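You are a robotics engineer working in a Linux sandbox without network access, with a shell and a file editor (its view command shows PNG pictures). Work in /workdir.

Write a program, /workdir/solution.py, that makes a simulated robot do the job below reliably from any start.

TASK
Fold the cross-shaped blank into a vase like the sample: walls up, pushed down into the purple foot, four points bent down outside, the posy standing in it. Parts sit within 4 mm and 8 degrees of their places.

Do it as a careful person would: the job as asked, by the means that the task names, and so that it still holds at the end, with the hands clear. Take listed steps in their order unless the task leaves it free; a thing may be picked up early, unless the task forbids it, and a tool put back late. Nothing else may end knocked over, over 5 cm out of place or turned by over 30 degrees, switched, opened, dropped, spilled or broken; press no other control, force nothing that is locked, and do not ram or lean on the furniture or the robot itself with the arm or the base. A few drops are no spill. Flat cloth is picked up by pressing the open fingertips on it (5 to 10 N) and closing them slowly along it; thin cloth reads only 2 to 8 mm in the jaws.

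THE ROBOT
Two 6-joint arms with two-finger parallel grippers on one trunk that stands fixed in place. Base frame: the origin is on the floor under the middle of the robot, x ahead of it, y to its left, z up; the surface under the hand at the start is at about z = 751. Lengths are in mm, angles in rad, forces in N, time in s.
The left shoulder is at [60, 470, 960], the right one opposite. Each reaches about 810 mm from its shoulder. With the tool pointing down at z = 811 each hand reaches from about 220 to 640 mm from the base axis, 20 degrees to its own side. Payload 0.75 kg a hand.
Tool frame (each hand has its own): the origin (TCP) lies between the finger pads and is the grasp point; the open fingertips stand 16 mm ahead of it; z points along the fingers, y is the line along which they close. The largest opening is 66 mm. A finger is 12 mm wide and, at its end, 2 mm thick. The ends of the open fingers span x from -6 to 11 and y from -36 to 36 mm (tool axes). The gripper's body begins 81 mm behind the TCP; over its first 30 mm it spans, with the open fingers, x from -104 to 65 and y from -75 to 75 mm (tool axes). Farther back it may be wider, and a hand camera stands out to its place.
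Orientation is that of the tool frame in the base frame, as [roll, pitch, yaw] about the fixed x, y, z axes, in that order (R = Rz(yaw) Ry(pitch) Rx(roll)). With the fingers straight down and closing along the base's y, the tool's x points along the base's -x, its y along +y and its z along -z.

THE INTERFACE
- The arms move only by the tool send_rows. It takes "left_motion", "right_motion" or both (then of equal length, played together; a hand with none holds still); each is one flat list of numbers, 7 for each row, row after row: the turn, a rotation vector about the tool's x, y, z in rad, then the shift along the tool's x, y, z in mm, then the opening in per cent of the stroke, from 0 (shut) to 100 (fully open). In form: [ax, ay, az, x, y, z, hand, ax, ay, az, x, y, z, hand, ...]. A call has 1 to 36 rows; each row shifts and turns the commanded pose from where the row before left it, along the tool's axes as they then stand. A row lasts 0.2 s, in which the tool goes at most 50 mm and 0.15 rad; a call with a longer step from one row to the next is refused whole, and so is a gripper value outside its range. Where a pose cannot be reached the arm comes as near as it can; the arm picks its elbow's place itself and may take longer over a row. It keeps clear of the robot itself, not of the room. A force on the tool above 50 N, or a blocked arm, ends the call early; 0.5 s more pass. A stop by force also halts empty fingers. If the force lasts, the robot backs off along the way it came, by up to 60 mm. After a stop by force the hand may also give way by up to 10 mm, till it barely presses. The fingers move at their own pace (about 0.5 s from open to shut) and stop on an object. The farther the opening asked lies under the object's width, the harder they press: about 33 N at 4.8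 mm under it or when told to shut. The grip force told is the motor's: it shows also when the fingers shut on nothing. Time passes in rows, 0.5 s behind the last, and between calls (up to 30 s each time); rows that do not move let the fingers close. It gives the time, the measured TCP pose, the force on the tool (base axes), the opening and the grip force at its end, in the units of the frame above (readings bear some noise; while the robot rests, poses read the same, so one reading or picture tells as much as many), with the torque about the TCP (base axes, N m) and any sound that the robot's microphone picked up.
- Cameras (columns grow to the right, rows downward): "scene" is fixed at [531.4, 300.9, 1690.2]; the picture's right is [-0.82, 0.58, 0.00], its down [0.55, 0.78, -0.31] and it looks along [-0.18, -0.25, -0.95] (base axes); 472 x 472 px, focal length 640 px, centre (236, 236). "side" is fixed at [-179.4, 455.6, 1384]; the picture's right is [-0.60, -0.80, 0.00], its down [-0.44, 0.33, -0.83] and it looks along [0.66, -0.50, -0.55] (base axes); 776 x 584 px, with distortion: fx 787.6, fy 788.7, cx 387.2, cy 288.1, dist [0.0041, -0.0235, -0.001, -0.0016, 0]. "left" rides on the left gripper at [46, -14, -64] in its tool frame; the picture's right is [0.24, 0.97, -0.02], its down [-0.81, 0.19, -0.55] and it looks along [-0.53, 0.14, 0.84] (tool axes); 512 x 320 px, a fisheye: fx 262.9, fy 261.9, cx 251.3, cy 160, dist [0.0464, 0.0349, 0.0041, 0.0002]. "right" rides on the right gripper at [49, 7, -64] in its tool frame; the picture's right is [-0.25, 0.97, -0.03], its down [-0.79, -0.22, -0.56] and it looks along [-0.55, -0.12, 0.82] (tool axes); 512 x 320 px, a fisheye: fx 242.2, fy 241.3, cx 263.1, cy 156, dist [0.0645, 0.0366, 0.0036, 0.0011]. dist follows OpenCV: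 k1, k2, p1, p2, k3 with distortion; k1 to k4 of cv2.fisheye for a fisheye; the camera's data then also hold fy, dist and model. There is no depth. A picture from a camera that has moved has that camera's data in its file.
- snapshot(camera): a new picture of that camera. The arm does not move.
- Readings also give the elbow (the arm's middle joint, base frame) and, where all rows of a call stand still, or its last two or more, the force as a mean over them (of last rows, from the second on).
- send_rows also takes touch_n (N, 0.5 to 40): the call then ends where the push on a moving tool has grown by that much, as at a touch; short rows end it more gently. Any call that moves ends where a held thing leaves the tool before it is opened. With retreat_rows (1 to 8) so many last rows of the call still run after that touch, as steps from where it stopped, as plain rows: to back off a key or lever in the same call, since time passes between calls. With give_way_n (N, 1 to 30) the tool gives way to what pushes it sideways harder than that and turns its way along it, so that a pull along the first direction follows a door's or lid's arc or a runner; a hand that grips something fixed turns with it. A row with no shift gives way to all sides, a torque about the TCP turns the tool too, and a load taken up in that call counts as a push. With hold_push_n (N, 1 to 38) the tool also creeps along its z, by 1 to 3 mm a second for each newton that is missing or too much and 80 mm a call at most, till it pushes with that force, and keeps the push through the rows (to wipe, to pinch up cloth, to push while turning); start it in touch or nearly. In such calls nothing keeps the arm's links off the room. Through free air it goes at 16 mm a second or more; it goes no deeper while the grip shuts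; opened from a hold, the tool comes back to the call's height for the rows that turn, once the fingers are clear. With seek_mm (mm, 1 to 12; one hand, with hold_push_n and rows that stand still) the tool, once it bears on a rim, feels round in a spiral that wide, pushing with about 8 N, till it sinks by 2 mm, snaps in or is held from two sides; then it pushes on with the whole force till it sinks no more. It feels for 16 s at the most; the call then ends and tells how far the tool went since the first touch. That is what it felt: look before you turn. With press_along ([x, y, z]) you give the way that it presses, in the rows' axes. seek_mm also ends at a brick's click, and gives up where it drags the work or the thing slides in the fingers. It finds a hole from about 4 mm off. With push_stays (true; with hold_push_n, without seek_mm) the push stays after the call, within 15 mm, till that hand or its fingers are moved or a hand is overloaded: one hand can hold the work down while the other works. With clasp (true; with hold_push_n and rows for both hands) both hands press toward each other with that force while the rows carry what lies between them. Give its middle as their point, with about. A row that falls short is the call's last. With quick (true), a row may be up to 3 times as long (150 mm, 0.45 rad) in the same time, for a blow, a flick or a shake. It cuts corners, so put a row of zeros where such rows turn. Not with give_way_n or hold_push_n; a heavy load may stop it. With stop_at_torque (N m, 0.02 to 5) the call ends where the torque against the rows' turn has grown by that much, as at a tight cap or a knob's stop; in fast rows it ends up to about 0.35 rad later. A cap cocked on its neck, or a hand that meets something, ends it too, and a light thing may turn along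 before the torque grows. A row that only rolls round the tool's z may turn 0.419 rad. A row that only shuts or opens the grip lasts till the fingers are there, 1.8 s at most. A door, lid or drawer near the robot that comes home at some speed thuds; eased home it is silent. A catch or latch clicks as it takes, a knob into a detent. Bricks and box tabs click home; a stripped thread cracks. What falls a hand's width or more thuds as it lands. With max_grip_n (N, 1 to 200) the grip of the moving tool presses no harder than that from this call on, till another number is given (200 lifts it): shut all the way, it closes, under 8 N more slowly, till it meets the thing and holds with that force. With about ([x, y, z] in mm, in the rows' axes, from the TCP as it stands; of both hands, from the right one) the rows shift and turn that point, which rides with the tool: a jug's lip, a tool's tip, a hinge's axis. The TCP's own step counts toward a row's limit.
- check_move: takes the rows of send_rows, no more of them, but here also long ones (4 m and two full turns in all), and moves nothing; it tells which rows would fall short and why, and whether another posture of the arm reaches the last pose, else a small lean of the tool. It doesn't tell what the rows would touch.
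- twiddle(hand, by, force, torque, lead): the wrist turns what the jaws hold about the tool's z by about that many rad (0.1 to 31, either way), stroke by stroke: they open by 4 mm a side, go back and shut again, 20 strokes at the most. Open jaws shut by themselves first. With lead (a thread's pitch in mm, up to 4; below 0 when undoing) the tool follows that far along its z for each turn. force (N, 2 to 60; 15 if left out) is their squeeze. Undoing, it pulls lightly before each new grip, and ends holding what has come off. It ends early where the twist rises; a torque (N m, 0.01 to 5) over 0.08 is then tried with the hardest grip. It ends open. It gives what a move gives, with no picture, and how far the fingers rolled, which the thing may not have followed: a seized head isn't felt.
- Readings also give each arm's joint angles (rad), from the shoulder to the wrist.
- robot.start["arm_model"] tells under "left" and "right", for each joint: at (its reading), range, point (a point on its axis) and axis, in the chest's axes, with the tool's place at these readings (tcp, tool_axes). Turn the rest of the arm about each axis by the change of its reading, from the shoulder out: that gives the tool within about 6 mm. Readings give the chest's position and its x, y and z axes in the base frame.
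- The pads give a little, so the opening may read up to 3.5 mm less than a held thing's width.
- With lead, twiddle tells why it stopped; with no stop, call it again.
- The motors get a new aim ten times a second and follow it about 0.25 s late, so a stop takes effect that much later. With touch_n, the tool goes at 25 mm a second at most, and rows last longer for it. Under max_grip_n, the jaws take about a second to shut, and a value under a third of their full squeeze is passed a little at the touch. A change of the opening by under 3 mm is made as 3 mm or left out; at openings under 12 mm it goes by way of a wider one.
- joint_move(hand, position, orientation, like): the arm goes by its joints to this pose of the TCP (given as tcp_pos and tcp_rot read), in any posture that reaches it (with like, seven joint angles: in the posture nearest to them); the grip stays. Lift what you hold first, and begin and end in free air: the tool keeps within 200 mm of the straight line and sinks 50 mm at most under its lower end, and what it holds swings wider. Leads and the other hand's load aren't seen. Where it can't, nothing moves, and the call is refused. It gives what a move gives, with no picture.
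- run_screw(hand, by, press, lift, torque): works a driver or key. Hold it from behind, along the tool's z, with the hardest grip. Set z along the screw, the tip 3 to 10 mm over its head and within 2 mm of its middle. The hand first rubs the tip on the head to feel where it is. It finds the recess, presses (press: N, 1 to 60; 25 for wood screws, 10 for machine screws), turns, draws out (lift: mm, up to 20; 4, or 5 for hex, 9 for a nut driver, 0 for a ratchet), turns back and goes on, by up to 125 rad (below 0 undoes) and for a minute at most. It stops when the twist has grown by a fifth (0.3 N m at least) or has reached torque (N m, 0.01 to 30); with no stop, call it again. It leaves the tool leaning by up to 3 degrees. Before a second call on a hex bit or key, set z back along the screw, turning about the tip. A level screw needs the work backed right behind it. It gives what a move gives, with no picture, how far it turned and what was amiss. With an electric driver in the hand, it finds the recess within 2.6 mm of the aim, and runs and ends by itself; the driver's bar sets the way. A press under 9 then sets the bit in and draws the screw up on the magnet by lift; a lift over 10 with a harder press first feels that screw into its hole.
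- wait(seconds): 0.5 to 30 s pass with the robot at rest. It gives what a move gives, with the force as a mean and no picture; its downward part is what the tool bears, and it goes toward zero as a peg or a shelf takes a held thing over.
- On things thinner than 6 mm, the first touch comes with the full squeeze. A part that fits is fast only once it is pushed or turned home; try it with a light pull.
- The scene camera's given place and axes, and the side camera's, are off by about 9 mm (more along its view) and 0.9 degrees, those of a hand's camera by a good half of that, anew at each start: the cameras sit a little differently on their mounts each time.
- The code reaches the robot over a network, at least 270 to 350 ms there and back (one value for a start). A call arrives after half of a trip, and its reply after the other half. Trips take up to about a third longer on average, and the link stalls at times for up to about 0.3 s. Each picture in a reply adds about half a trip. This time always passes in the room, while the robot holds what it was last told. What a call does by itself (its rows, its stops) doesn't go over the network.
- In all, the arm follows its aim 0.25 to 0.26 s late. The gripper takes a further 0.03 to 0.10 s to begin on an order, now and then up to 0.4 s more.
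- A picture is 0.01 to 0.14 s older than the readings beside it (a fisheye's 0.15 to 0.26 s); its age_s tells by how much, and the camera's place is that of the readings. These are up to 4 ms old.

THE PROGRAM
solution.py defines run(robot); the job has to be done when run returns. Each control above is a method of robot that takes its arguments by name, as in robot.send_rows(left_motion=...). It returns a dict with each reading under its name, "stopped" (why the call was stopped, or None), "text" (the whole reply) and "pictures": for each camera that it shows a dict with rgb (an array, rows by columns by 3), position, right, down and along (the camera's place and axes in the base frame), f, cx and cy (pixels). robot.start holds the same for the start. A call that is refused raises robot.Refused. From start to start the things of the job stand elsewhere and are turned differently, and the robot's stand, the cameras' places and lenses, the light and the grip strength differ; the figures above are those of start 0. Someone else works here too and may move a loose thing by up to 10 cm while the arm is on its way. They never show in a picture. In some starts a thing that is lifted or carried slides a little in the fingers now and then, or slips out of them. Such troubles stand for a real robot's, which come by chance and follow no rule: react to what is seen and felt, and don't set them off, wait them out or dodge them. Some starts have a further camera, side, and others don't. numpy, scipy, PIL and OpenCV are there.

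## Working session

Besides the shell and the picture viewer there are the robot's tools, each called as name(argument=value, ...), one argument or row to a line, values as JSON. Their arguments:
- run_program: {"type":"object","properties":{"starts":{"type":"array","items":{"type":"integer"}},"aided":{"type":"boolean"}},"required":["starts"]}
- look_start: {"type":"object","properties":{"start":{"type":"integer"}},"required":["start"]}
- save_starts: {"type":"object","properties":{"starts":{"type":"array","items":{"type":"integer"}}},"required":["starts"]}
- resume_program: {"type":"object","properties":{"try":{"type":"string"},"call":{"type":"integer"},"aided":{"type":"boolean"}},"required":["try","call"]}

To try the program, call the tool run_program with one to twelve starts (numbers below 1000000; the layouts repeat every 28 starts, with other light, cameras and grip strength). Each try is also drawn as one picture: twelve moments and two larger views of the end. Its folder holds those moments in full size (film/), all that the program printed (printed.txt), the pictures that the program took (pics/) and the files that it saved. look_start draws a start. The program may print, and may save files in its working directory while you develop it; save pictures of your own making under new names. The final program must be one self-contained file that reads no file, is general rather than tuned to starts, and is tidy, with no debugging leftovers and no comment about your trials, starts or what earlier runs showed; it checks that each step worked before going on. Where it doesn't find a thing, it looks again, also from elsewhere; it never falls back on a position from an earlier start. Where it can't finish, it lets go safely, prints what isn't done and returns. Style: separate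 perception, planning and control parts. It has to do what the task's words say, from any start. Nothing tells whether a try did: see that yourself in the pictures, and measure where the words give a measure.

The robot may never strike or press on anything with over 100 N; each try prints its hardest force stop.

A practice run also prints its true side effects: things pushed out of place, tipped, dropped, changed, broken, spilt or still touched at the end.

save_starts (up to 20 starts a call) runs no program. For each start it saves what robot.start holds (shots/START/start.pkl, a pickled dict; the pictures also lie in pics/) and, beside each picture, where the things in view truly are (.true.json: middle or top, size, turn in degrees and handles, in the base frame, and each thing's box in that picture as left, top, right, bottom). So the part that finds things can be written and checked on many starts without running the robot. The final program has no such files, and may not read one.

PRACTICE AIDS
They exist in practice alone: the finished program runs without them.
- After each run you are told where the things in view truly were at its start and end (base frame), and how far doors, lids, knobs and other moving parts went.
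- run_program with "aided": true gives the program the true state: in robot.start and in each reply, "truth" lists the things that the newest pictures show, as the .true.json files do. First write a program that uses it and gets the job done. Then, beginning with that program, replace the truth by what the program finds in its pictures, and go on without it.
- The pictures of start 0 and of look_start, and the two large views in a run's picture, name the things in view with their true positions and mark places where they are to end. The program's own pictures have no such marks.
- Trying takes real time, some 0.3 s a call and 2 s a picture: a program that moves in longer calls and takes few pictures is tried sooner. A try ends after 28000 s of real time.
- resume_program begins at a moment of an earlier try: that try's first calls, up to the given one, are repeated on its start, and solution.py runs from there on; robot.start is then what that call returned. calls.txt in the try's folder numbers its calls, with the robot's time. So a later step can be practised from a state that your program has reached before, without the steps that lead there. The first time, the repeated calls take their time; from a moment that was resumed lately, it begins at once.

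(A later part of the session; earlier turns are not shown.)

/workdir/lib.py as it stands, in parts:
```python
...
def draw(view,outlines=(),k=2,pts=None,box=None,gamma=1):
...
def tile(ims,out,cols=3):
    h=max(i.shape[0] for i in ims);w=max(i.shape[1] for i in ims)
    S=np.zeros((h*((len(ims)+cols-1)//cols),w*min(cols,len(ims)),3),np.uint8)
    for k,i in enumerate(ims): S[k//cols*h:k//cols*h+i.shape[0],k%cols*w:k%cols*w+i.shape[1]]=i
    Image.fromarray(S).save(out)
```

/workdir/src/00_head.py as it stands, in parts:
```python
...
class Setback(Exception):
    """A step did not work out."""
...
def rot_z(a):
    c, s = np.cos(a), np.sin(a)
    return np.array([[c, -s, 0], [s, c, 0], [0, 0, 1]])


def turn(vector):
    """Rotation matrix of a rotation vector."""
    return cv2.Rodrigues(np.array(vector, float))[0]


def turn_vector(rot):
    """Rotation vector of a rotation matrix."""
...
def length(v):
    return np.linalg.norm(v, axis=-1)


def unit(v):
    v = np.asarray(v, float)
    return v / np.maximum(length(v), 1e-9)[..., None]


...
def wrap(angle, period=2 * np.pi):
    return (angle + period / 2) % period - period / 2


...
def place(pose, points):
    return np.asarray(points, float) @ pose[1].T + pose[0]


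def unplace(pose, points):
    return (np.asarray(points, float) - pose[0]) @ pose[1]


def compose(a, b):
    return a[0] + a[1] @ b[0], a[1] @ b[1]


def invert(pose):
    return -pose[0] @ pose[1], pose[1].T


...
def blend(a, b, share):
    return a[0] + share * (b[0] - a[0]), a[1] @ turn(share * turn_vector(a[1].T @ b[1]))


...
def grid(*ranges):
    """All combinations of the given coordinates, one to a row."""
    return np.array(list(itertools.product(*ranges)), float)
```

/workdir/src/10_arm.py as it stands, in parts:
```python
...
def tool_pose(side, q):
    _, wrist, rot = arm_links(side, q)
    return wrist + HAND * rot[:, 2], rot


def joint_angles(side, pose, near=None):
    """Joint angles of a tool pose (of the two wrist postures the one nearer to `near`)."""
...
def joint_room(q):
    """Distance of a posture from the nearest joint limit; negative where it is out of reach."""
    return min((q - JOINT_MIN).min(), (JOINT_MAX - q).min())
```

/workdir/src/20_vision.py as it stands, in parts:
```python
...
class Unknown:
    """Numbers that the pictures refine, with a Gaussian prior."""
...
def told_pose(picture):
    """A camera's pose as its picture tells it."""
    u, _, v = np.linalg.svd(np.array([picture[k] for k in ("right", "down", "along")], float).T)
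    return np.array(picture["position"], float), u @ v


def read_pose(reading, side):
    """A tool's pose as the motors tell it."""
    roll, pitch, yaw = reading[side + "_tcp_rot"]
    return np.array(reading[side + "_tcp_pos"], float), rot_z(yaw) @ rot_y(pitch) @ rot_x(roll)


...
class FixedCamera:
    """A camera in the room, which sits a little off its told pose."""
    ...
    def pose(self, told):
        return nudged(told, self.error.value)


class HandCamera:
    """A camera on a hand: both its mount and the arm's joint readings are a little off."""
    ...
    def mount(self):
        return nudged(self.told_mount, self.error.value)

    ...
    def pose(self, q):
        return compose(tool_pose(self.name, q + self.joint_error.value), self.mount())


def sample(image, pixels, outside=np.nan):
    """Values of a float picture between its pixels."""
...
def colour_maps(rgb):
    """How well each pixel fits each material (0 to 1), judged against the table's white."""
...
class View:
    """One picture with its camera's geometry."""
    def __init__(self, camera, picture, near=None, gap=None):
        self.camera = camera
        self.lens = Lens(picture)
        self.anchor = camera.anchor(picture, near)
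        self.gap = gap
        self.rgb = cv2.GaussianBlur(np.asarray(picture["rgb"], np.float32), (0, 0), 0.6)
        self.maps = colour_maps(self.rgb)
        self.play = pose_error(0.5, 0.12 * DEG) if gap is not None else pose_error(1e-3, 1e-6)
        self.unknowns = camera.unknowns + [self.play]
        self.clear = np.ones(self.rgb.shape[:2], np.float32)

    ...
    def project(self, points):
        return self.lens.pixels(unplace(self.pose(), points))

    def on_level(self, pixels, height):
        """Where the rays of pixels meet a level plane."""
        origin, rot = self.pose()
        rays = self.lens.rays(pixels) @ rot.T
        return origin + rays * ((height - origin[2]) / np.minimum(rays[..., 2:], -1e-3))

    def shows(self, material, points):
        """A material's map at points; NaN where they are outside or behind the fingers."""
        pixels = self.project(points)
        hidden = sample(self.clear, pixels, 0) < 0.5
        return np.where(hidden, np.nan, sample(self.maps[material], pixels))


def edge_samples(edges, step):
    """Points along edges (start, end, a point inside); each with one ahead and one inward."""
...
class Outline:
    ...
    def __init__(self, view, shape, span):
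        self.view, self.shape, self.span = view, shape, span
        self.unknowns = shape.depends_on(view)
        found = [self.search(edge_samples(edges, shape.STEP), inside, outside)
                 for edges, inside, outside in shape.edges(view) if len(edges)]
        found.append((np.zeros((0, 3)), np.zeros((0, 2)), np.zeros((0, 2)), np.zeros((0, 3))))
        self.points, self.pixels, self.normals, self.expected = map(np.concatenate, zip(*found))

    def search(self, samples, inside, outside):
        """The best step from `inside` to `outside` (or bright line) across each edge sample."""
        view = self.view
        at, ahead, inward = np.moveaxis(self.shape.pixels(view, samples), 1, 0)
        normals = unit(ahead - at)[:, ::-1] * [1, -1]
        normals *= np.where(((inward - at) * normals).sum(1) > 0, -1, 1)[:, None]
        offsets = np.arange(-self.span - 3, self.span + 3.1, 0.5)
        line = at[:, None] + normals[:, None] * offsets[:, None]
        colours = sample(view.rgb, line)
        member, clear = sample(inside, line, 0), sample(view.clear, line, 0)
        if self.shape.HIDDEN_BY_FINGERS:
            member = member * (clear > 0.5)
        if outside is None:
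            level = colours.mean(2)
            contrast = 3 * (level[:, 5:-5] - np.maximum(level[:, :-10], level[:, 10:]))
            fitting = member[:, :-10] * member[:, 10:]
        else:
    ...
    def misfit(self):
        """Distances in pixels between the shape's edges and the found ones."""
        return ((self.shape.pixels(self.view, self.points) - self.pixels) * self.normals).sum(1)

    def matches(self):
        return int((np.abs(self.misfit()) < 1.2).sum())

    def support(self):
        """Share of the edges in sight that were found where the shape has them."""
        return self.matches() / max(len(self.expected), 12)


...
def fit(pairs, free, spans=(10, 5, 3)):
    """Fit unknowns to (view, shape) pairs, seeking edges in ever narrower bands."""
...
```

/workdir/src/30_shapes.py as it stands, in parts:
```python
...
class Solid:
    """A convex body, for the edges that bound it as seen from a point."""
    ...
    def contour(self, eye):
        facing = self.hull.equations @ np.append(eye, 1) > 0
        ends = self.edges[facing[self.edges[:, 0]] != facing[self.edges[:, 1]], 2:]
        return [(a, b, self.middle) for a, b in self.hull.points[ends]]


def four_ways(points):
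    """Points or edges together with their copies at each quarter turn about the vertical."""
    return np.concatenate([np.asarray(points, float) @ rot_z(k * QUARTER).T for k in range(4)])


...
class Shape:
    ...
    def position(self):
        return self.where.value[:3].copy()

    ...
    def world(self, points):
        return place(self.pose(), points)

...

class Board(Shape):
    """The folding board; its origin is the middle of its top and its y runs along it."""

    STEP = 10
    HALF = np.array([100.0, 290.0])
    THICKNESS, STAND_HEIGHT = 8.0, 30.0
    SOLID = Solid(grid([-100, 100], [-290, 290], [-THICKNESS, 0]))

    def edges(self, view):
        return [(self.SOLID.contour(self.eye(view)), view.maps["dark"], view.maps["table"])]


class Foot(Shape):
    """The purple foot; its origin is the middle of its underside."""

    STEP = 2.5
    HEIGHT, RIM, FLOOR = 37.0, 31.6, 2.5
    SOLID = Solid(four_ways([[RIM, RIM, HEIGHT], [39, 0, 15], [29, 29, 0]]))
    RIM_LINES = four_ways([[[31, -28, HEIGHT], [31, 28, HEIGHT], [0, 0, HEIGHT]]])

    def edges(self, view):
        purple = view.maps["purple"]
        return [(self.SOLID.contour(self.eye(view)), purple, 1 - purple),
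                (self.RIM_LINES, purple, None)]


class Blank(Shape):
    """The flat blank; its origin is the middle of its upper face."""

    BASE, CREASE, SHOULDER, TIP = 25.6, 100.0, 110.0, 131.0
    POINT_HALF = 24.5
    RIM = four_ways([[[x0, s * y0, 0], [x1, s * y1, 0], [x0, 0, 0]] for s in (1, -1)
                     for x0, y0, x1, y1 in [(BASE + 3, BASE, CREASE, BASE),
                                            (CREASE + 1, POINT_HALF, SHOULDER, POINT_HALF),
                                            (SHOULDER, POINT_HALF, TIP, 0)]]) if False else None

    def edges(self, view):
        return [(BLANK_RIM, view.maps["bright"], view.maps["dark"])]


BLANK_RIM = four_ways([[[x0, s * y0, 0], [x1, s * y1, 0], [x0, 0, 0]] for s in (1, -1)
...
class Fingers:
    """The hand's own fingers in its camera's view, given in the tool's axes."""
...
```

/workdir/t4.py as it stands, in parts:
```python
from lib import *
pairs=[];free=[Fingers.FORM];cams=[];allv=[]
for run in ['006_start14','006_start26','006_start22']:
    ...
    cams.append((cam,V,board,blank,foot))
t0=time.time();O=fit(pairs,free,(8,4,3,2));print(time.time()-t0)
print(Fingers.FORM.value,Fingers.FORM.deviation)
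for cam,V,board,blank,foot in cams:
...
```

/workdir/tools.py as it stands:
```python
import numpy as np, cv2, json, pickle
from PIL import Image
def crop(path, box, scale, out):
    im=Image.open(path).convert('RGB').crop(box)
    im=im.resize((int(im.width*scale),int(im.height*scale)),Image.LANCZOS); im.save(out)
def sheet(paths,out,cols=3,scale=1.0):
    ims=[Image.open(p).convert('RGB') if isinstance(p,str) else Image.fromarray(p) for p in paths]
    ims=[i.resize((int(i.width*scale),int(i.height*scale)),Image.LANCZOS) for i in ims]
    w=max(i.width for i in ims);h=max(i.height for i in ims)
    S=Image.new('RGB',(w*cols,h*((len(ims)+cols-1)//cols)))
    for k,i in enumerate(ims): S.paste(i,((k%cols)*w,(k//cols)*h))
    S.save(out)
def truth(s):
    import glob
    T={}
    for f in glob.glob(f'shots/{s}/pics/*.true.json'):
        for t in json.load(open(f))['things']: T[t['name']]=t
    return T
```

View /workdir/v/a.png

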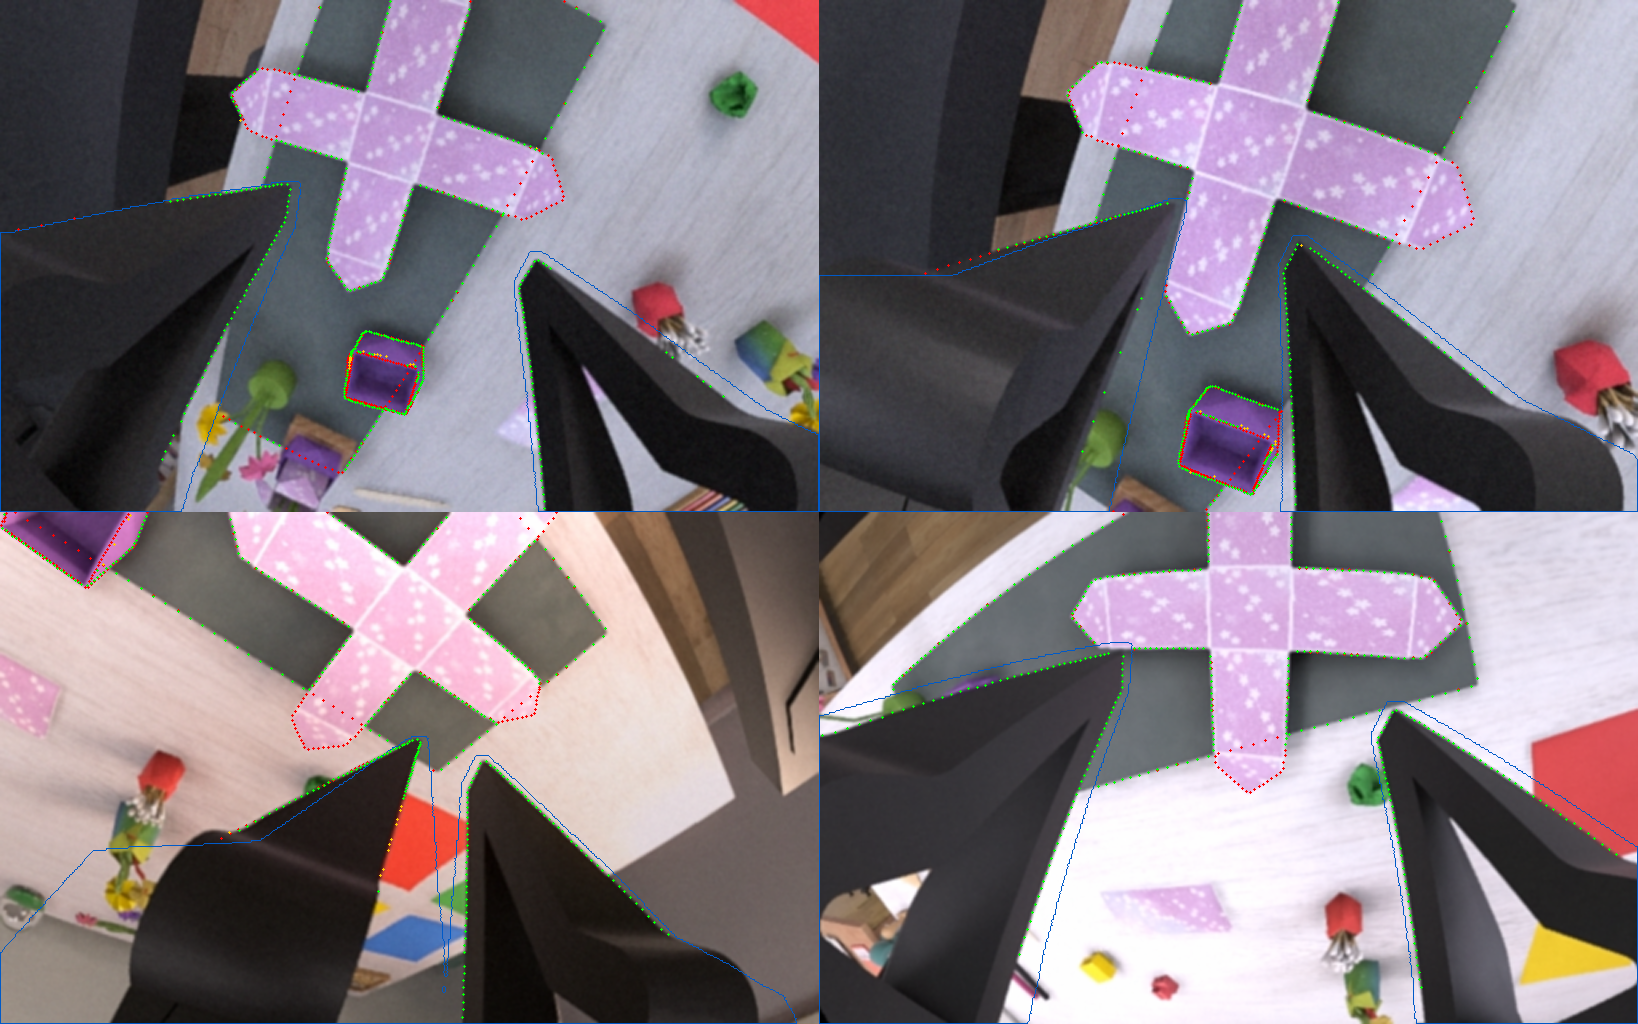

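```bash
cd /workdir && python3 - <<'E'
s=open('t4.py').read()
s=s.replace("pairs=[];free=[Fingers.FORM]","""
Fingers.FORM=Unknown([8.6,-1.2,15.1,0,2,21,-21,1.5,27,5],6)
def corners(self):
        a, b, z, i, o, ka, kb, ki, ko, kj = self.FORM.value
        return np.array([[a, i, z], [a, o, z], [b, i, z], [b, o, z],[ka, ki, -42], [ka, ko, -42], [kb, kj, -42], [kb, ko, -42]])
Fingers.corners=corners
def pixels(self, view, points):
        c0, c1 = self.at, self.corners()
        sign = np.sign(points[..., 1]); p=points.copy(); p[...,1] = np.abs(points[..., 1]) - view.gap / 2
        w = ((points[..., 2] - c0[0, 2]) / (-42 - c0[0, 2]))[..., None, None]
        s0, s1 = c0[:4] * (1 - w) + c0[4:] * w, c1[:4] * (1 - w) + c1[4:] * w
        k=1/(length(s0-p[...,None,:])+1e-6); k/=k.sum(-1,keepdims=True)
        p=p+((s1-s0)*k[...,None]).sum(-2)
        p[..., 1] = sign * (p[..., 1] + view.gap / 2)
        return view.lens.pixels(unplace(view.camera.mount(), p))
Fingers.pixels=pixels
BS=Unknown([1,1,1],[.02,.01,.2])
Board.world=lambda s,p:place(s.pose(),p*BS.value)
Board.depends_on=lambda s,v:v.unknowns+s.unknowns+[BS]
pairs=[];free=[Fingers.FORM,BS]""")
s=s.replace("(8,4,3,2)","(10,6,4,3,2,2)").replace("print(Fingers.FORM.value","print(BS.value*[100,290,8],Fingers.FORM.value")
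s+='''
from scipy.optimize import minimize
for cam,V,board,blank,foot in cams: print(blank.position-board.position,foot.position[2]-board.position[2], unplace(board.pose(),blank.position))
def cost(x):
    Foot.SOLID=Solid(four_ways([[x[0],x[0],37],[x[1],0,x[2]],[x[3],x[3],0]]));Foot.RIM_LINES=[]
    c=0
    for cam,V,board,blank,foot in cams:
        foot.where.value[2]=foot.where.prior[2]=blank.position[2]-31;foot.where.spread[2]=0.01
        O=fit([(v,foot) for v in V[::2]],foot.unknowns,(3,))
        m=np.concatenate([o.misfit() for o in O]);c+=np.log(1+(m/.3)**2).mean()
    return c
x0=np.array([31.6,39,15,29])
r=minimize(cost,x0,method='Nelder-Mead',options=dict(maxfev=90,initial_simplex=np.r_[[x0],x0+np.diag([.5,-1,3,1.5])]));print(r.x,r.fun,cost(x0));cost(r.x)
ims=[]
for cam,V,board,blank,foot in cams[:2]:
    O=fit([(v,foot) for v in V],foot.unknowns,(3,))
    for o in sorted(O,key=lambda o:-o.matches())[:8:2]:
        u=o.view.project(foot.position+[0,0,18]);ims.append(draw(o.view,O,4,box=(max(0,u[0]-50),max(0,u[1]-50),u[0]+50,u[1]+50)))
tile(ims,'v/a.png',4)
'''
open('t5.py','w').write(s)
E
python3 t5.py
```

```text
10.72031545639038
[100.26 291.52   5.76] [  8.58  -1.14  15.36   0.01   2.1   20.14 -21.78   6.29  27.02   5.7 ] [0.09 0.1  0.21 0.02 0.03 0.11 0.13 0.05 0.11 0.03]
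[-0.28  0.22 -0.09  3.13 -0.96  0.77] [ 0.83 -1.8  -2.72] [-0.91  0.34 -0.38]
play [0.16 0.17 0.16] [0.04 0.03 0.03]
[ 8.86  5.54 -1.57  0.96] 0.005535275406756699 0.08864565877385694
[6.84 6.19 0.01 0.29] -0.003977278758924423 0.0980226915472614
[ 9.76  6.59 -0.1   0.99] -0.004047093941875747 0.3600912121162476
[-0.07 -0.01 -0.13  1.48  0.68 -0.43] [ 8.84 -3.38 -8.56] [0.15 0.46 0.13]
play [0.14 0.18 0.18] [0.04 0.03 0.03]
[ 1.48  1.72 -0.5   0.64] 0.012534404708046879 0.08640258169375575
[0.15 2.85 1.14 0.59] -0.006181972482224052 0.10954998047705355
[1.45 3.82 1.41 0.95] 0.024236976895716453 0.43345112282249637
[ 0.11 -0.02  0.05 -0.55  1.2  -0.51] [ 2.07 -0.34  1.02] [ 0.47 -0.39  0.17]
play [0.18 0.14 0.16] [0.04 0.03 0.03]
[-4.89 -1.22 -2.42 -0.52] 0.00932918043432953 0.07153660419546952
[-4.67 -0.27  0.17  0.2 ] -0.006549234865709288 0.09531727462442728
[-5.21 -0.09  0.27  0.3 ] -0.21713127900787077 0.5179732698670654
[ -3.02 148.64  32.59] 1.472802952808479 [ -3.13 148.64  32.58]
[ -9.33 151.12  32.64] 1.9048081850560266 [ -2.37 151.4   32.6 ]
[-19.78 153.95  32.59] 2.6966047158638276 [  3.15 155.2   32.52]
[31.37 38.91 12.94 30.55] 3.6899094561027015 3.979288121292698
```

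View /workdir/v/a.png

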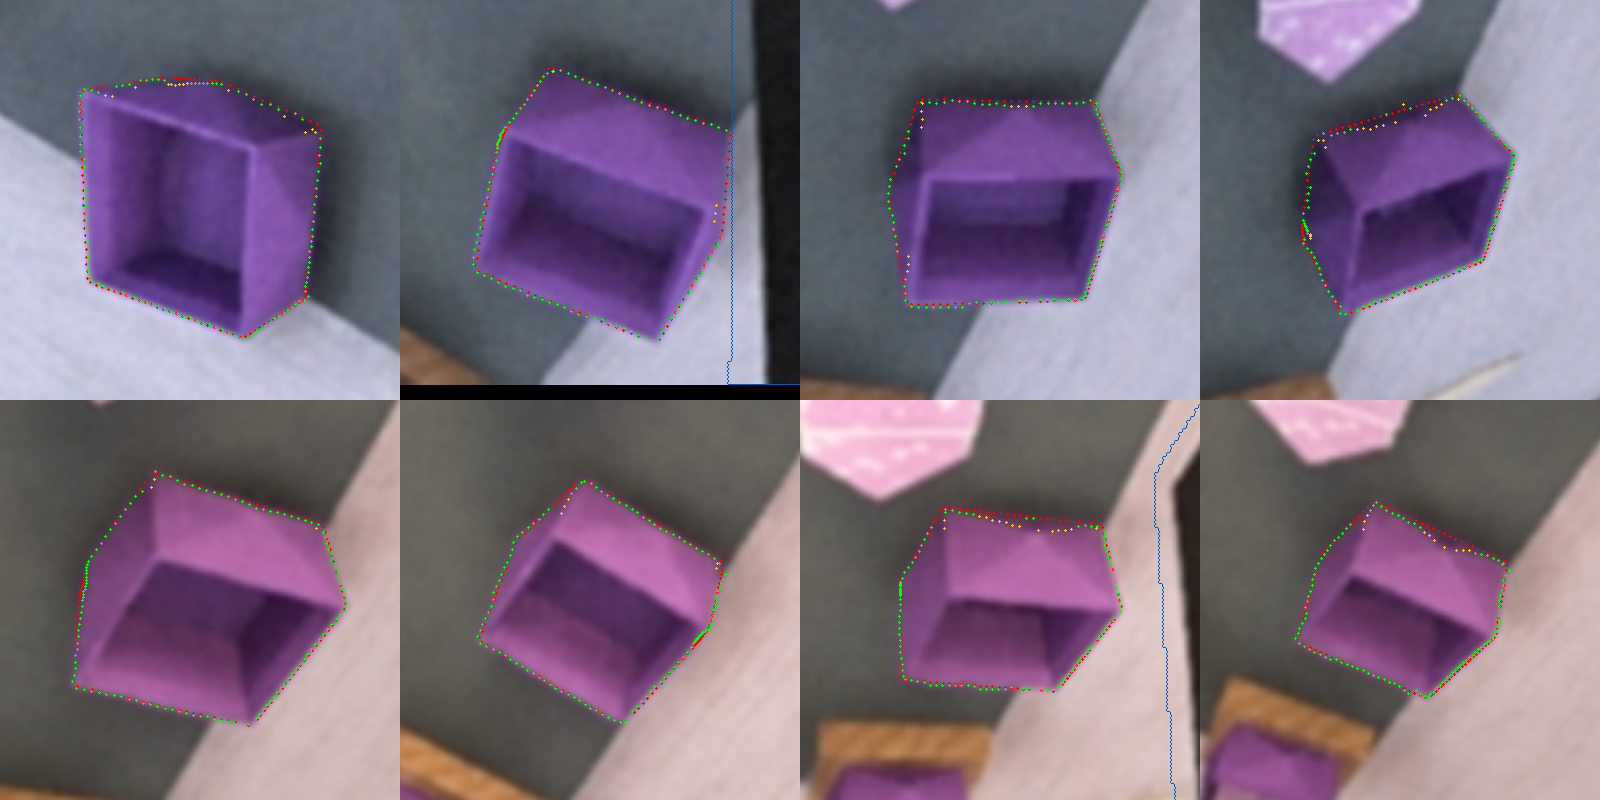

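```bash
cd /workdir && python3 - <<'E'
import re
s=open('src/20_vision.py').read()
s=s.replace('''        self.maps = colour_maps(self.rgb)
''','''        self.chroma = (self.rgb @ np.float32([1, -2, 1]))[..., None]
        self.maps = colour_maps(self.rgb)
''')
s=s.replace('''        found = [self.search(edge_samples(edges, shape.STEP), inside, outside)
                 for edges, inside, outside in shape.edges(view) if len(edges)]''','''        found = [self.search(edge_samples(edges, shape.STEP), *looks)
                 for edges, *looks in shape.edges(view) if len(edges)]''')
s=s.replace("def search(self, samples, inside, outside):","def search(self, samples, image, inside, outside):").replace("colours = sample(view.rgb, line)","colours = sample(image, line)")
open('src/20_vision.py','w').write(s)
s=open('src/30_shapes.py').read()
s=s[:s.index('class Board(Shape)')]+'''class Board(Shape):
    """The folding board; its origin is the middle of its top and its y runs along it."""

    STEP = 10
    HALF = np.array([100.0, 290.0])
    THICKNESS, STAND_HEIGHT = 8.0, 30.0
    SOLID = Solid(grid([-100.2, 100.2], [-290.7, 290.7], [-7.5, -1.5]))

    def edges(self, view):
        return [(self.SOLID.contour(self.eye(view)), view.rgb, view.maps["dark"], view.maps["table"])]


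class Foot(Shape):
    """The purple foot; its origin is the middle of its underside."""

    STEP = 2.5
    HEIGHT, RIM, FLOOR = 37.0, 31.4, 2.5
    SOLID = Solid(four_ways([[RIM, RIM, HEIGHT], [39, 0, 15], [30.5, 30.5, 0]]))

    def edges(self, view):
        purple = view.maps["purple"]
        return [(self.SOLID.contour(self.eye(view)), view.chroma, purple, 1 - purple)]


BASE, CREASE, POINT_SHOULDER, TIP, POINT_HALF = 25.6, 100.0, 110.0, 131.0, 24.5


class Blank(Shape):
    """The flat blank; its origin is the middle of its upper face."""

    RIM = four_ways([[[x0, s * y0, 0], [x1, s * y1, 0], [x0, 0, 0]] for s in (1, -1)
                     for x0, y0, x1, y1 in [(BASE + 3, BASE, CREASE, BASE),
                                            (CREASE + 1, POINT_HALF, POINT_SHOULDER, POINT_HALF),
                                            (POINT_SHOULDER, POINT_HALF, TIP, 0)]])

    @staticmethod
    def covers(points, margin=0.0):
        """Which points (in the blank's axes) lie within the cross."""
        near, far = np.sort(np.abs(points[..., :2]), axis=-1).T
        return ((near < BASE + margin) & (far + 0.85 * near < TIP + 1.3 * margin)).T

    def edges(self, view):
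        return [(self.RIM, view.rgb, view.maps["bright"], view.maps["dark"])]


class Fingers:
    """The hand's own fingers as its camera sees them, given in the tool's axes."""

    STEP = 1.5
    HIDDEN_BY_FINGERS = False
    TIP = 15.5
    # Cross-sections of one finger: z, x from, x to, y from, y to (y from its pad).
    SECTIONS = np.array([[15.3, -1.15, 8.6, 0, 2.1], [-42, -21.8, 20.1, 5.8, 27],
                         [-48, -23, 22, 5.8, 36], [-60, -23, 22, 5.8, 39], [-81, -23, 22, 5.8, 34]])

    @staticmethod
    def section(cut, gap, sign, count=2):
        z, x0, x1, y0, y1 = cut
        return grid(np.linspace(x0, x1, count), sign * (gap / 2 + np.linspace(y0, y1, count)), [z])

    def edges(self, view):
        eye, black = view.camera.mount()[0], view.maps["black"]
        ends = [Solid(np.concatenate([self.section(cut, view.gap, sign) for cut in self.SECTIONS[:2]]))
                for sign in (1, -1)]
        edges = [edge for end in ends for edge in end.contour(eye) if max(edge[0][2], edge[1][2]) > 0]
        return [(edges, view.rgb, black, 1 - black)]

    def pixels(self, view, points):
        return view.lens.pixels(unplace(view.camera.mount(), points))

    def depends_on(self, view):
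        return [view.camera.error]

    def mask(self, view):
        """Mark the pixels that the fingers cover."""
        covered = np.zeros(view.clear.shape, np.uint8)
        cuts = np.concatenate([np.linspace(a, b, 4, endpoint=False)
                               for a, b in zip(self.SECTIONS, self.SECTIONS[1:])])
        for sign in (1, -1):
            pixels = self.pixels(view, np.array([self.section(cut, view.gap, sign, 3) for cut in cuts]))
            pixels = np.round(np.clip(pixels, -3000, 3000)).astype(np.int32)
            for pair in zip(pixels, pixels[1:]):
                cv2.fillConvexPoly(covered, cv2.convexHull(np.concatenate(pair)), 1)
        view.clear = 1 - cv2.dilate(covered, np.ones((7, 7), np.uint8)).astype(np.float32)


FINGERS = Fingers()


'''
open('src/30_shapes.py','w').write(s)
E
cat > src/35_find.py <<'E'
# ======================================================================================
# Perception: finding the things
# ======================================================================================

TABLE_HEIGHT = 751.0
CELL = 4.0
SEARCH_AREA = np.stack(np.meshgrid(np.arange(120, 820, CELL), np.arange(-640, 640, CELL), [0.0],
                                   indexing="ij"), -1)[:, :, 0]


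def plan_view(view, material, height):
    """A material's map laid out over the table, for things at one height."""
    return view.shows(material, SEARCH_AREA + height * UP).astype(np.float32)


def best_match(plan, pattern, radius, yaws=(0.0,)):
    """Score, position and yaw at which a plan view is high in a pattern's inside and low round it."""
    steps = np.arange(-int(radius / CELL), int(radius / CELL) + 1) * CELL
    offsets = grid(steps, steps, [0]).reshape(len(steps), len(steps), 3)
    matches = []
    for yaw in yaws:
        inside, around = pattern(offsets @ rot_z(yaw))
        scores = cv2.filter2D(np.nan_to_num(plan), -1, inside / inside.sum() - around / around.sum())
        cell = np.unravel_index(scores.argmax(), scores.shape)
        matches.append((scores[cell], SEARCH_AREA[cell], yaw))
    return max(matches, key=lambda match: match[0])


def spot_board(view):
    """The board's rough pose from one view, or None."""
    def pattern(points):
        beyond = (np.abs(points[..., :2]) - Board.HALF).max(-1)
        return (beyond < 0) & (beyond > -35), (beyond > 0) & (beyond < 25)

    height = TABLE_HEIGHT + Board.THICKNESS
    plan = plan_view(view, "board", height) - plan_view(view, "table", height)
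    score, position, yaw = best_match(plan, pattern, 345, np.arange(-90, 90, 2.5) * DEG)
    return Board(position + height * UP, yaw) if score > 0.6 else None


def spot_blank(view, height):
    """The flat blank's rough pose from one view, or None."""
    def pattern(points):
        return Blank.covers(points), Blank.covers(points, 22) & ~Blank.covers(points)

    plan = plan_view(view, "lilac", height) + plan_view(view, "bright", height)
    score, position, yaw = best_match(plan, pattern, 165, np.arange(-45, 45, 3) * DEG)
    return Blank(position + height * UP, yaw) if score > 0.8 else None


def agreement(scores):
    """Sum of map values round one half, along the last axis; unseen points count for nothing."""
    return np.nansum(scores - 0.5, axis=-1)


def aim_roughly(view, board, blank, reach):
    """Turn a view by up to `reach` until the board and the blank lie where it shows them."""
    spots = board.world(grid(np.arange(-130, 131, 20), np.arange(-320, 321, 20), [0]))
    on_board = (np.abs(unplace(board.pose(), spots)[:, :2]) < Board.HALF).all(1)
    bare = ~Blank.covers(unplace(blank.pose(), view.on_level(view.project(spots), blank.position[2])))
    card = grid(np.arange(-126, 127, 12), np.arange(-126, 127, 12), [0])
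    probes = [(unplace(view.pose(), points), np.where(view.clear > 0.5, image, np.float32(np.nan)))
              for points, image in [(spots[on_board & bare], view.maps["board"]),
                                    (spots[~on_board & bare], 0.35 + 0.65 * view.maps["table"]
                                     - 0.35 * view.maps["board"]),
                                    (blank.world(card[Blank.covers(card)]),
                                     (view.maps["lilac"] + view.maps["bright"]) / 2)]]
    best = np.zeros(3)
    for step, count in ((reach / 7, 7), (reach / 18, 2)):
        tilts = np.arange(-count, count + 1) * step
        tries = best + grid(tilts, tilts, np.array([-2.5, 0, 2.5]) * step)
        turns = np.array([turn(vector) for vector in tries])
        scores = sum(agreement(sample(image, view.lens.pixels(points @ turns))) for points, image in probes)
        best = tries[scores.argmax()]
    view.play.value[3:] += best


def seat_camera(views):
    """Find how a hand's camera sits on its mount from where its views show the fingers."""
    camera, gap = views[0].camera, views[0].gap
    black = np.min([view.maps["black"] for view in views], axis=0)
    samples = edge_samples(FINGERS.edges(views[0])[0][0], 3)
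    samples = samples[samples[:, 0, 2] > -20]
    eye, rot = camera.mount()
    at, ahead, inward = np.moveaxis(samples, 1, 0)
    across = unit(np.cross(ahead - at, at - eye))
    across *= np.sign(((inward - at) * across).sum(1))[:, None]
    best = np.zeros(3)
    for step, count, margin in ((2.0, 9, 1.5), (0.6, 3, 0.7)):
        shifts = np.arange(-count, count + 1) * step
        tries = best + grid(shifts, shifts, shifts)
        inner, outer = (agreement(sample(black, views[0].lens.pixels(
            (at + sign * margin * across - eye) @ rot - tries[:, None]))) for sign in (1, -1))
        best = tries[(inner - outer).argmax()]
    camera.error.value[:3] += best
    outlines = fit([(view, FINGERS) for view in views], [camera.error], (5, 3))
    return outlines


E
cat > src/40_control.py <<'E'
# ======================================================================================
# Control
# ======================================================================================

class Arm:
    """One arm. It takes true tool poses and makes up for reading errors and joint friction."""

    FRICTION = np.array([0.33, 0.58, 0.55, 0.15, 0.13, 0.3]) * DEG
    MAX_ROWS = 36

    def __init__(self, rig, side):
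        self.rig, self.side = rig, side
        start = rig.robot.start
        self.command = read_pose(start, side)
        picture = start["pictures"].get(side) or rig.picture(side)
        self.camera = HandCamera(side, compose(invert(self.command), told_pose(picture)))
        self.opening = min(self.gap, FULL_GAP)
        # How far each joint's command must lead its reading to move it down (0) or up (1).
        self.lead = np.array([-self.FRICTION, self.FRICTION])

    @property
    def gap(self):
        return self.rig.reading[self.side + "_finger_gap"]

    def readings(self):
        coarse = np.delete(self.rig.reading[self.side + "_joint angles"], 2) * JOINT_SIGNS[self.side]
        if abs(coarse[4]) < 0.1:
            return coarse
        return joint_angles(self.side, read_pose(self.rig.reading, self.side), coarse)

    def joints(self):
        return self.readings() + self.camera.joint_error.value

    def pose(self):
        return tool_pose(self.side, self.joints())

    def strain(self):
        """Each joint's command less its reading."""
        readings = self.readings()
        return joint_angles(self.side, self.command, readings) - readings

    def send(self, commands, openings, **options):
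        """Play motor poses as rows."""
        rows = []
        for command, opening in zip(commands, openings):
            shift, rot = compose(invert(self.command), command)
            pieces = int(max(length(shift) / 48, length(turn_vector(rot)) / 0.145)) + 1
            for left in range(pieces, 0, -1):
                step = blend(self.command, command, 1 / left)
                shift, rot = compose(invert(self.command), step)
                rows.append([*turn_vector(rot), *shift, np.clip(100 * opening / FULL_GAP, 0, 100)])
                self.command = step
            self.command, self.opening = command, opening
        for first in range(0, len(rows), self.MAX_ROWS):
            motion = [float(x) for row in rows[first:first + self.MAX_ROWS] for x in row]
            reply = self.rig.call("send_rows", **{self.side + "_motion": motion}, **options)
            if reply["stopped"] or "out of reach" in reply["text"]:
                self.command = read_pose(reply, self.side)
                raise Setback(f"the {self.side} arm stopped: {reply['stopped'] or 'out of reach'}")

    def drive(self, postures, openings=None, learn=False):
        """Go through true postures, one to a row, with each command leading by the friction."""
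        before = self.readings()
        wanted = np.array(postures) - self.camera.joint_error.value
        lead, turning_point = self.strain(), before.copy()
        way, run = np.zeros(6, int), np.zeros(6)
        commands = []
        for q in wanted:
            step = np.where(np.abs(q - turning_point) > 0.04 * DEG, q - turning_point, 0)
            moving = step != 0
            run = np.where(step * run < 0, step, run + step)
            way[moving], turning_point[moving] = step[moving] > 0, q[moving]
            lead[moving] = self.lead[way, np.arange(6)][moving]
            if not commands:
                commands.append(tool_pose(self.side, before + lead))
            commands.append(tool_pose(self.side, turning_point + lead))
        openings = [self.opening] * len(wanted) if openings is None else list(openings)
        self.send(commands, [self.opening] + openings)
        if learn:
            short = np.clip(turning_point - self.readings(), -0.5 * DEG, 0.5 * DEG) * (run != 0)
            self.lead += 0.4 * short
            self.lead[way, np.arange(6)] += 0.45 * short
            band = np.clip((self.lead[1] - self.lead[0]) / 2, 0.4 * self.FRICTION, 1.8 * self.FRICTION)
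            self.lead = self.lead.mean(0) + np.array([-band, band])

    def follow(self, poses, speed=60.0, openings=None, learn=False):
        """Move straight from pose to pose, at `speed` mm a second, easing into the last."""
        postures, gaps = [self.joints()], [self.opening]
        here = self.pose()
        for pose, opening in zip(poses, openings or [self.opening] * len(poses)):
            distance = max(length(pose[0] - here[0]), 200 * length(turn_vector(here[1].T @ pose[1])))
            shares = np.linspace(0, 1, int(distance / (0.2 * speed)) + 2)[1:]
            gaps += list(gaps[-1] + shares * (opening - gaps[-1]))
            for share in shares:
                postures.append(joint_angles(self.side, blend(here, pose, share), postures[-1]))
            here = pose
        if min(joint_room(q) for q in postures) < min(joint_room(postures[0]), 0) - 0.04:
            raise Setback(f"the way of the {self.side} arm leads out of its reach")
        self.drive(eased(postures), eased(gaps), learn)

    def settle(self, pose, tolerance=0.8):
        """Correct the tool in free air until it is at the pose."""
        for _ in range(5):
            position, rot = self.pose()
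            if length(position - pose[0]) < tolerance and length(turn_vector(rot.T @ pose[1])) < tolerance * DEG:
                break
            self.drive([joint_angles(self.side, pose, self.joints())], learn=True)

    def move(self, pose, speed=60.0, tolerance=0.8):
        self.follow([pose], speed, learn=True)
        self.settle(pose, tolerance)

    def swing(self, *postures):
        """Move by the joints through free air."""
        path = [self.joints()]
        for q in postures:
            shift = length(tool_pose(self.side, q)[0] - tool_pose(self.side, path[-1])[0])
            rows = int(max(shift / 35, np.abs(q - path[-1]).max() / 0.13)) + 1
            path += list(np.linspace(path[-1], q, rows + 1)[1:])
        self.drive(eased(path))

    def grip(self, opening, force=None, rows=3):
        options = {} if force is None else {"max_grip_n": force}
        self.send([self.command] * rows, [opening] * rows, **options)

    def look(self):
        view = View(self.camera, self.rig.picture(self.side), self.readings(), self.gap)
        FINGERS.mask(view)
        return view


def eased(path):
    """A path without its first point, and with its last step spread over three rows."""
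    last = path[-1] - path[-2]
    return list(path[1:-1]) + [path[-1] - share * last for share in (0.4, 0.1, 0.0)]


class Rig:
    """The robot with its arms and cameras."""

    def __init__(self, robot):
        self.robot, self.reading = robot, robot.start
        self.arms = {side: Arm(self, side) for side in SIDES}
        self.cameras = [FixedCamera(name) for name in ("scene", "side")
                        if name == "scene" or name in robot.start["pictures"]]

    def call(self, control, **arguments):
        try:
            self.reading = getattr(self.robot, control)(**arguments)
        except self.robot.Refused as refusal:
            raise Setback(f"{control} was refused: {refusal}") from refusal
        return self.reading

    def picture(self, name):
        return self.robot.snapshot(camera=name)["pictures"][name]

    def overviews(self):
        return [View(camera, self.picture(camera.name)) for camera in self.cameras]


E
cat > t6.py <<'E'
from lib import *
import os
from tools import truth
t0=time.time();ims=[]
for s in sorted(os.listdir('shots'),key=int):
    d=pickle.load(open(f'shots/{s}/start.pkl','rb'));T=truth(s)
    if not T: continue
    o=s
    for n in('side','scene'):
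        v=View(FixedCamera(n),d['pictures'][n]);b=spot_board(v);k=spot_blank(v,790)
        o+=' | '+(f"{length(b.position[:2]-T['folding board']['centre'][:2]):.0f} {wrap(b.yaw/DEG-90-T['folding board']['yaw'],180):.0f}" if b else 'NONE')+', '+(f"{length(k.position[:2]-T['blossom vase blank']['centre'][:2]):.0f} {wrap(k.yaw/DEG-T['blossom vase blank']['yaw'],90):.0f}" if k else 'NONE')
    for h in SIDES:
        cam=HandCamera(h,compose(invert(read_pose(d,h)),told_pose(d['pictures'][h])))
        w=View(cam,d['pictures'][h],gap=66);O=seat_camera([w]);o+=f' | {O[0].support():.2f} {length(cam.error.value[:3]):.0f}'
        if h=='left' and b and k:
            FINGERS.mask(w);fit([(v,b),(v,k)],b.unknowns+k.unknowns+v.unknowns);aim_roughly(w,b,k,10*DEG)
            O=fit([(v,b),(v,k),(w,b),(w,k),(w,FINGERS)],b.unknowns+k.unknowns+v.unknowns+w.unknowns,(12,8,4,3));o+=str(np.array([x.support() for x in O[:4]]))
    print(o)
print(time.time()-t0)
E
python3 t6.py
```

```text
0 | 22 1, 23 0 | 15 -2, 15 0 | 0.98 8[0.64 0.73 0.73 0.82] | 0.94 7
1 | 27 -0, 26 -1 | 9 -0, 6 -1 | 0.90 11[0.72 0.91 0.73 0.8 ] | 0.96 9
2 | 11 1, 17 2 | 15 1, 11 2 | 0.96 7[0.81 0.86 0.83 0.74] | 0.98 4
3 | 12 0, 9 -1 | 8 0, 5 -1 | 0.89 10[0.63 0.77 0.68 0.85] | 0.94 9
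4 | 1 2, 4 0 | 29 2, 30 0 | 0.90 10[0.65 0.56 0.76 0.77] | 0.97 11
5 | 25 -1, 20 0 | 15 2, 11 0 | 0.97 5[0.66 0.62 0.74 0.78] | 0.80 6
6 | 7 1, 9 1 | 19 1, 14 1 | 0.98 5[0.67 0.72 0.79 0.72] | 0.96 5
7 | 14 0, 18 1 | 31 0, 30 1 | 0.93 7[0.65 0.87 0.76 0.77] | 0.97 12
8 | 4 -1, 4 1 | 16 -1, 16 1 | 0.94 14[0.73 0.48 0.69 0.81] | 0.97 4
9 | 16 -1, 12 -1 | 25 -1, 21 -1 | 0.97 8[0.7  0.83 0.62 0.81] | 0.93 5
10 | 21 2, 15 1 | 16 -1, 14 1 | 0.97 2[0.74 0.7  0.71 0.85] | 0.97 8
11 | 16 0, 11 1 | 1 0, 2 -2 | 0.95 7[0.68 0.62 0.73 0.84] | 0.99 2
12 | 13 0, 9 1 | 5 0, 4 1 | 0.97 8[0.6  0.64 0.75 0.84] | 0.91 13
13 | 11 1, 7 0 | 17 1, 16 0 | 0.95 6[0.63 0.83 0.57 0.76] | 0.93 4
14 | 6 1, 5 -1 | 5 1, 1 -1 | 0.97 4[0.78 0.85 0.71 0.75] | 0.83 2
15 | 5 1, 6 0 | 13 1, 11 0 | 0.92 4[0.84 0.84 0.69 0.73] | 0.98 6
16 | 5 0, 5 0 | 16 0, 14 0 | 0.94 5[0.56 0.58 0.73 0.73] | 0.98 7
18 | 10 -0, 8 1 | 18 -0, 14 1 | 0.98 4[0.63 0.66 0.66 0.76] | 0.98 7
19 | 11 0, 9 0 | 19 0, 20 0 | 0.95 12[0.7  0.79 0.72 0.79] | 0.98 10
20 | 12 -1, 9 0 | 17 2, 15 0 | 0.97 7[0.74 0.8  0.63 0.49] | 0.96 4
21 | 3 -2, 10 -2 | 23 -2, 19 -2 | 0.94 6[0.78 0.8  0.73 0.73] | 0.93 11
22 | 3 -2, 4 0 | 6 -2, 7 0 | 0.94 2[0.8  0.84 0.85 0.76] | 0.98 6
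23 | 19 -0, 14 0 | 5 -0, 6 0 | 0.98 4[0.72 0.89 0.66 0.78] | 0.90 3
24 | 662 -8, 21 0 | 24 -0, 19 0 | 0.68 8[0.8  0.94 0.7  0.81] | 0.99 5
25 | 12 0, 7 1 | 8 0, 7 1 | 0.98 5[0.67 0.75 0.74 0.83] | 0.99 5
26 | 3 -2, 11 0 | 25 0, 25 0 | 0.87 13[0.6  0.81 0.62 0.78] | 0.98 5
27 | 623 5, 17 0 | 9 0, 13 0 | 0.98 3[0.78 0.88 0.75 0.8 ] | 0.96 4
28 | 22 -2, 18 0 | 8 1, 8 0 | 0.97 3[0.7  0.75 0.75 0.8 ] | 0.93 7
29 | 16 -0, 14 -1 | 4 -0, 3 -1 | 0.97 3[0.61 0.87 0.69 0.79] | 0.99 5
45 | 11 0, 8 0 | 24 2, 30 3 | 0.99 9[0.73 0.84 0.72 0.78] | 0.96 8
55 | 8 0, 7 0 | 14 2, 12 0 | 0.98 2[0.8  0.88 0.79 0.84] | 0.94 5
83 | 10 0, 9 0 | 16 0, 13 0 | 0.96 9[0.72 0.83 0.98 0.97] | 0.95 5
1001 | 15 -2, 14 -2 | 12 -2, 12 1 | 0.96 10[0.58 0.6  0.58 0.96] | 0.92 8
500027 | 4 0, 6 -1 | 16 0, 10 2 | 0.98 7[0.7  0.85 0.68 0.76] | 0.95 3
41.32800817489624
```

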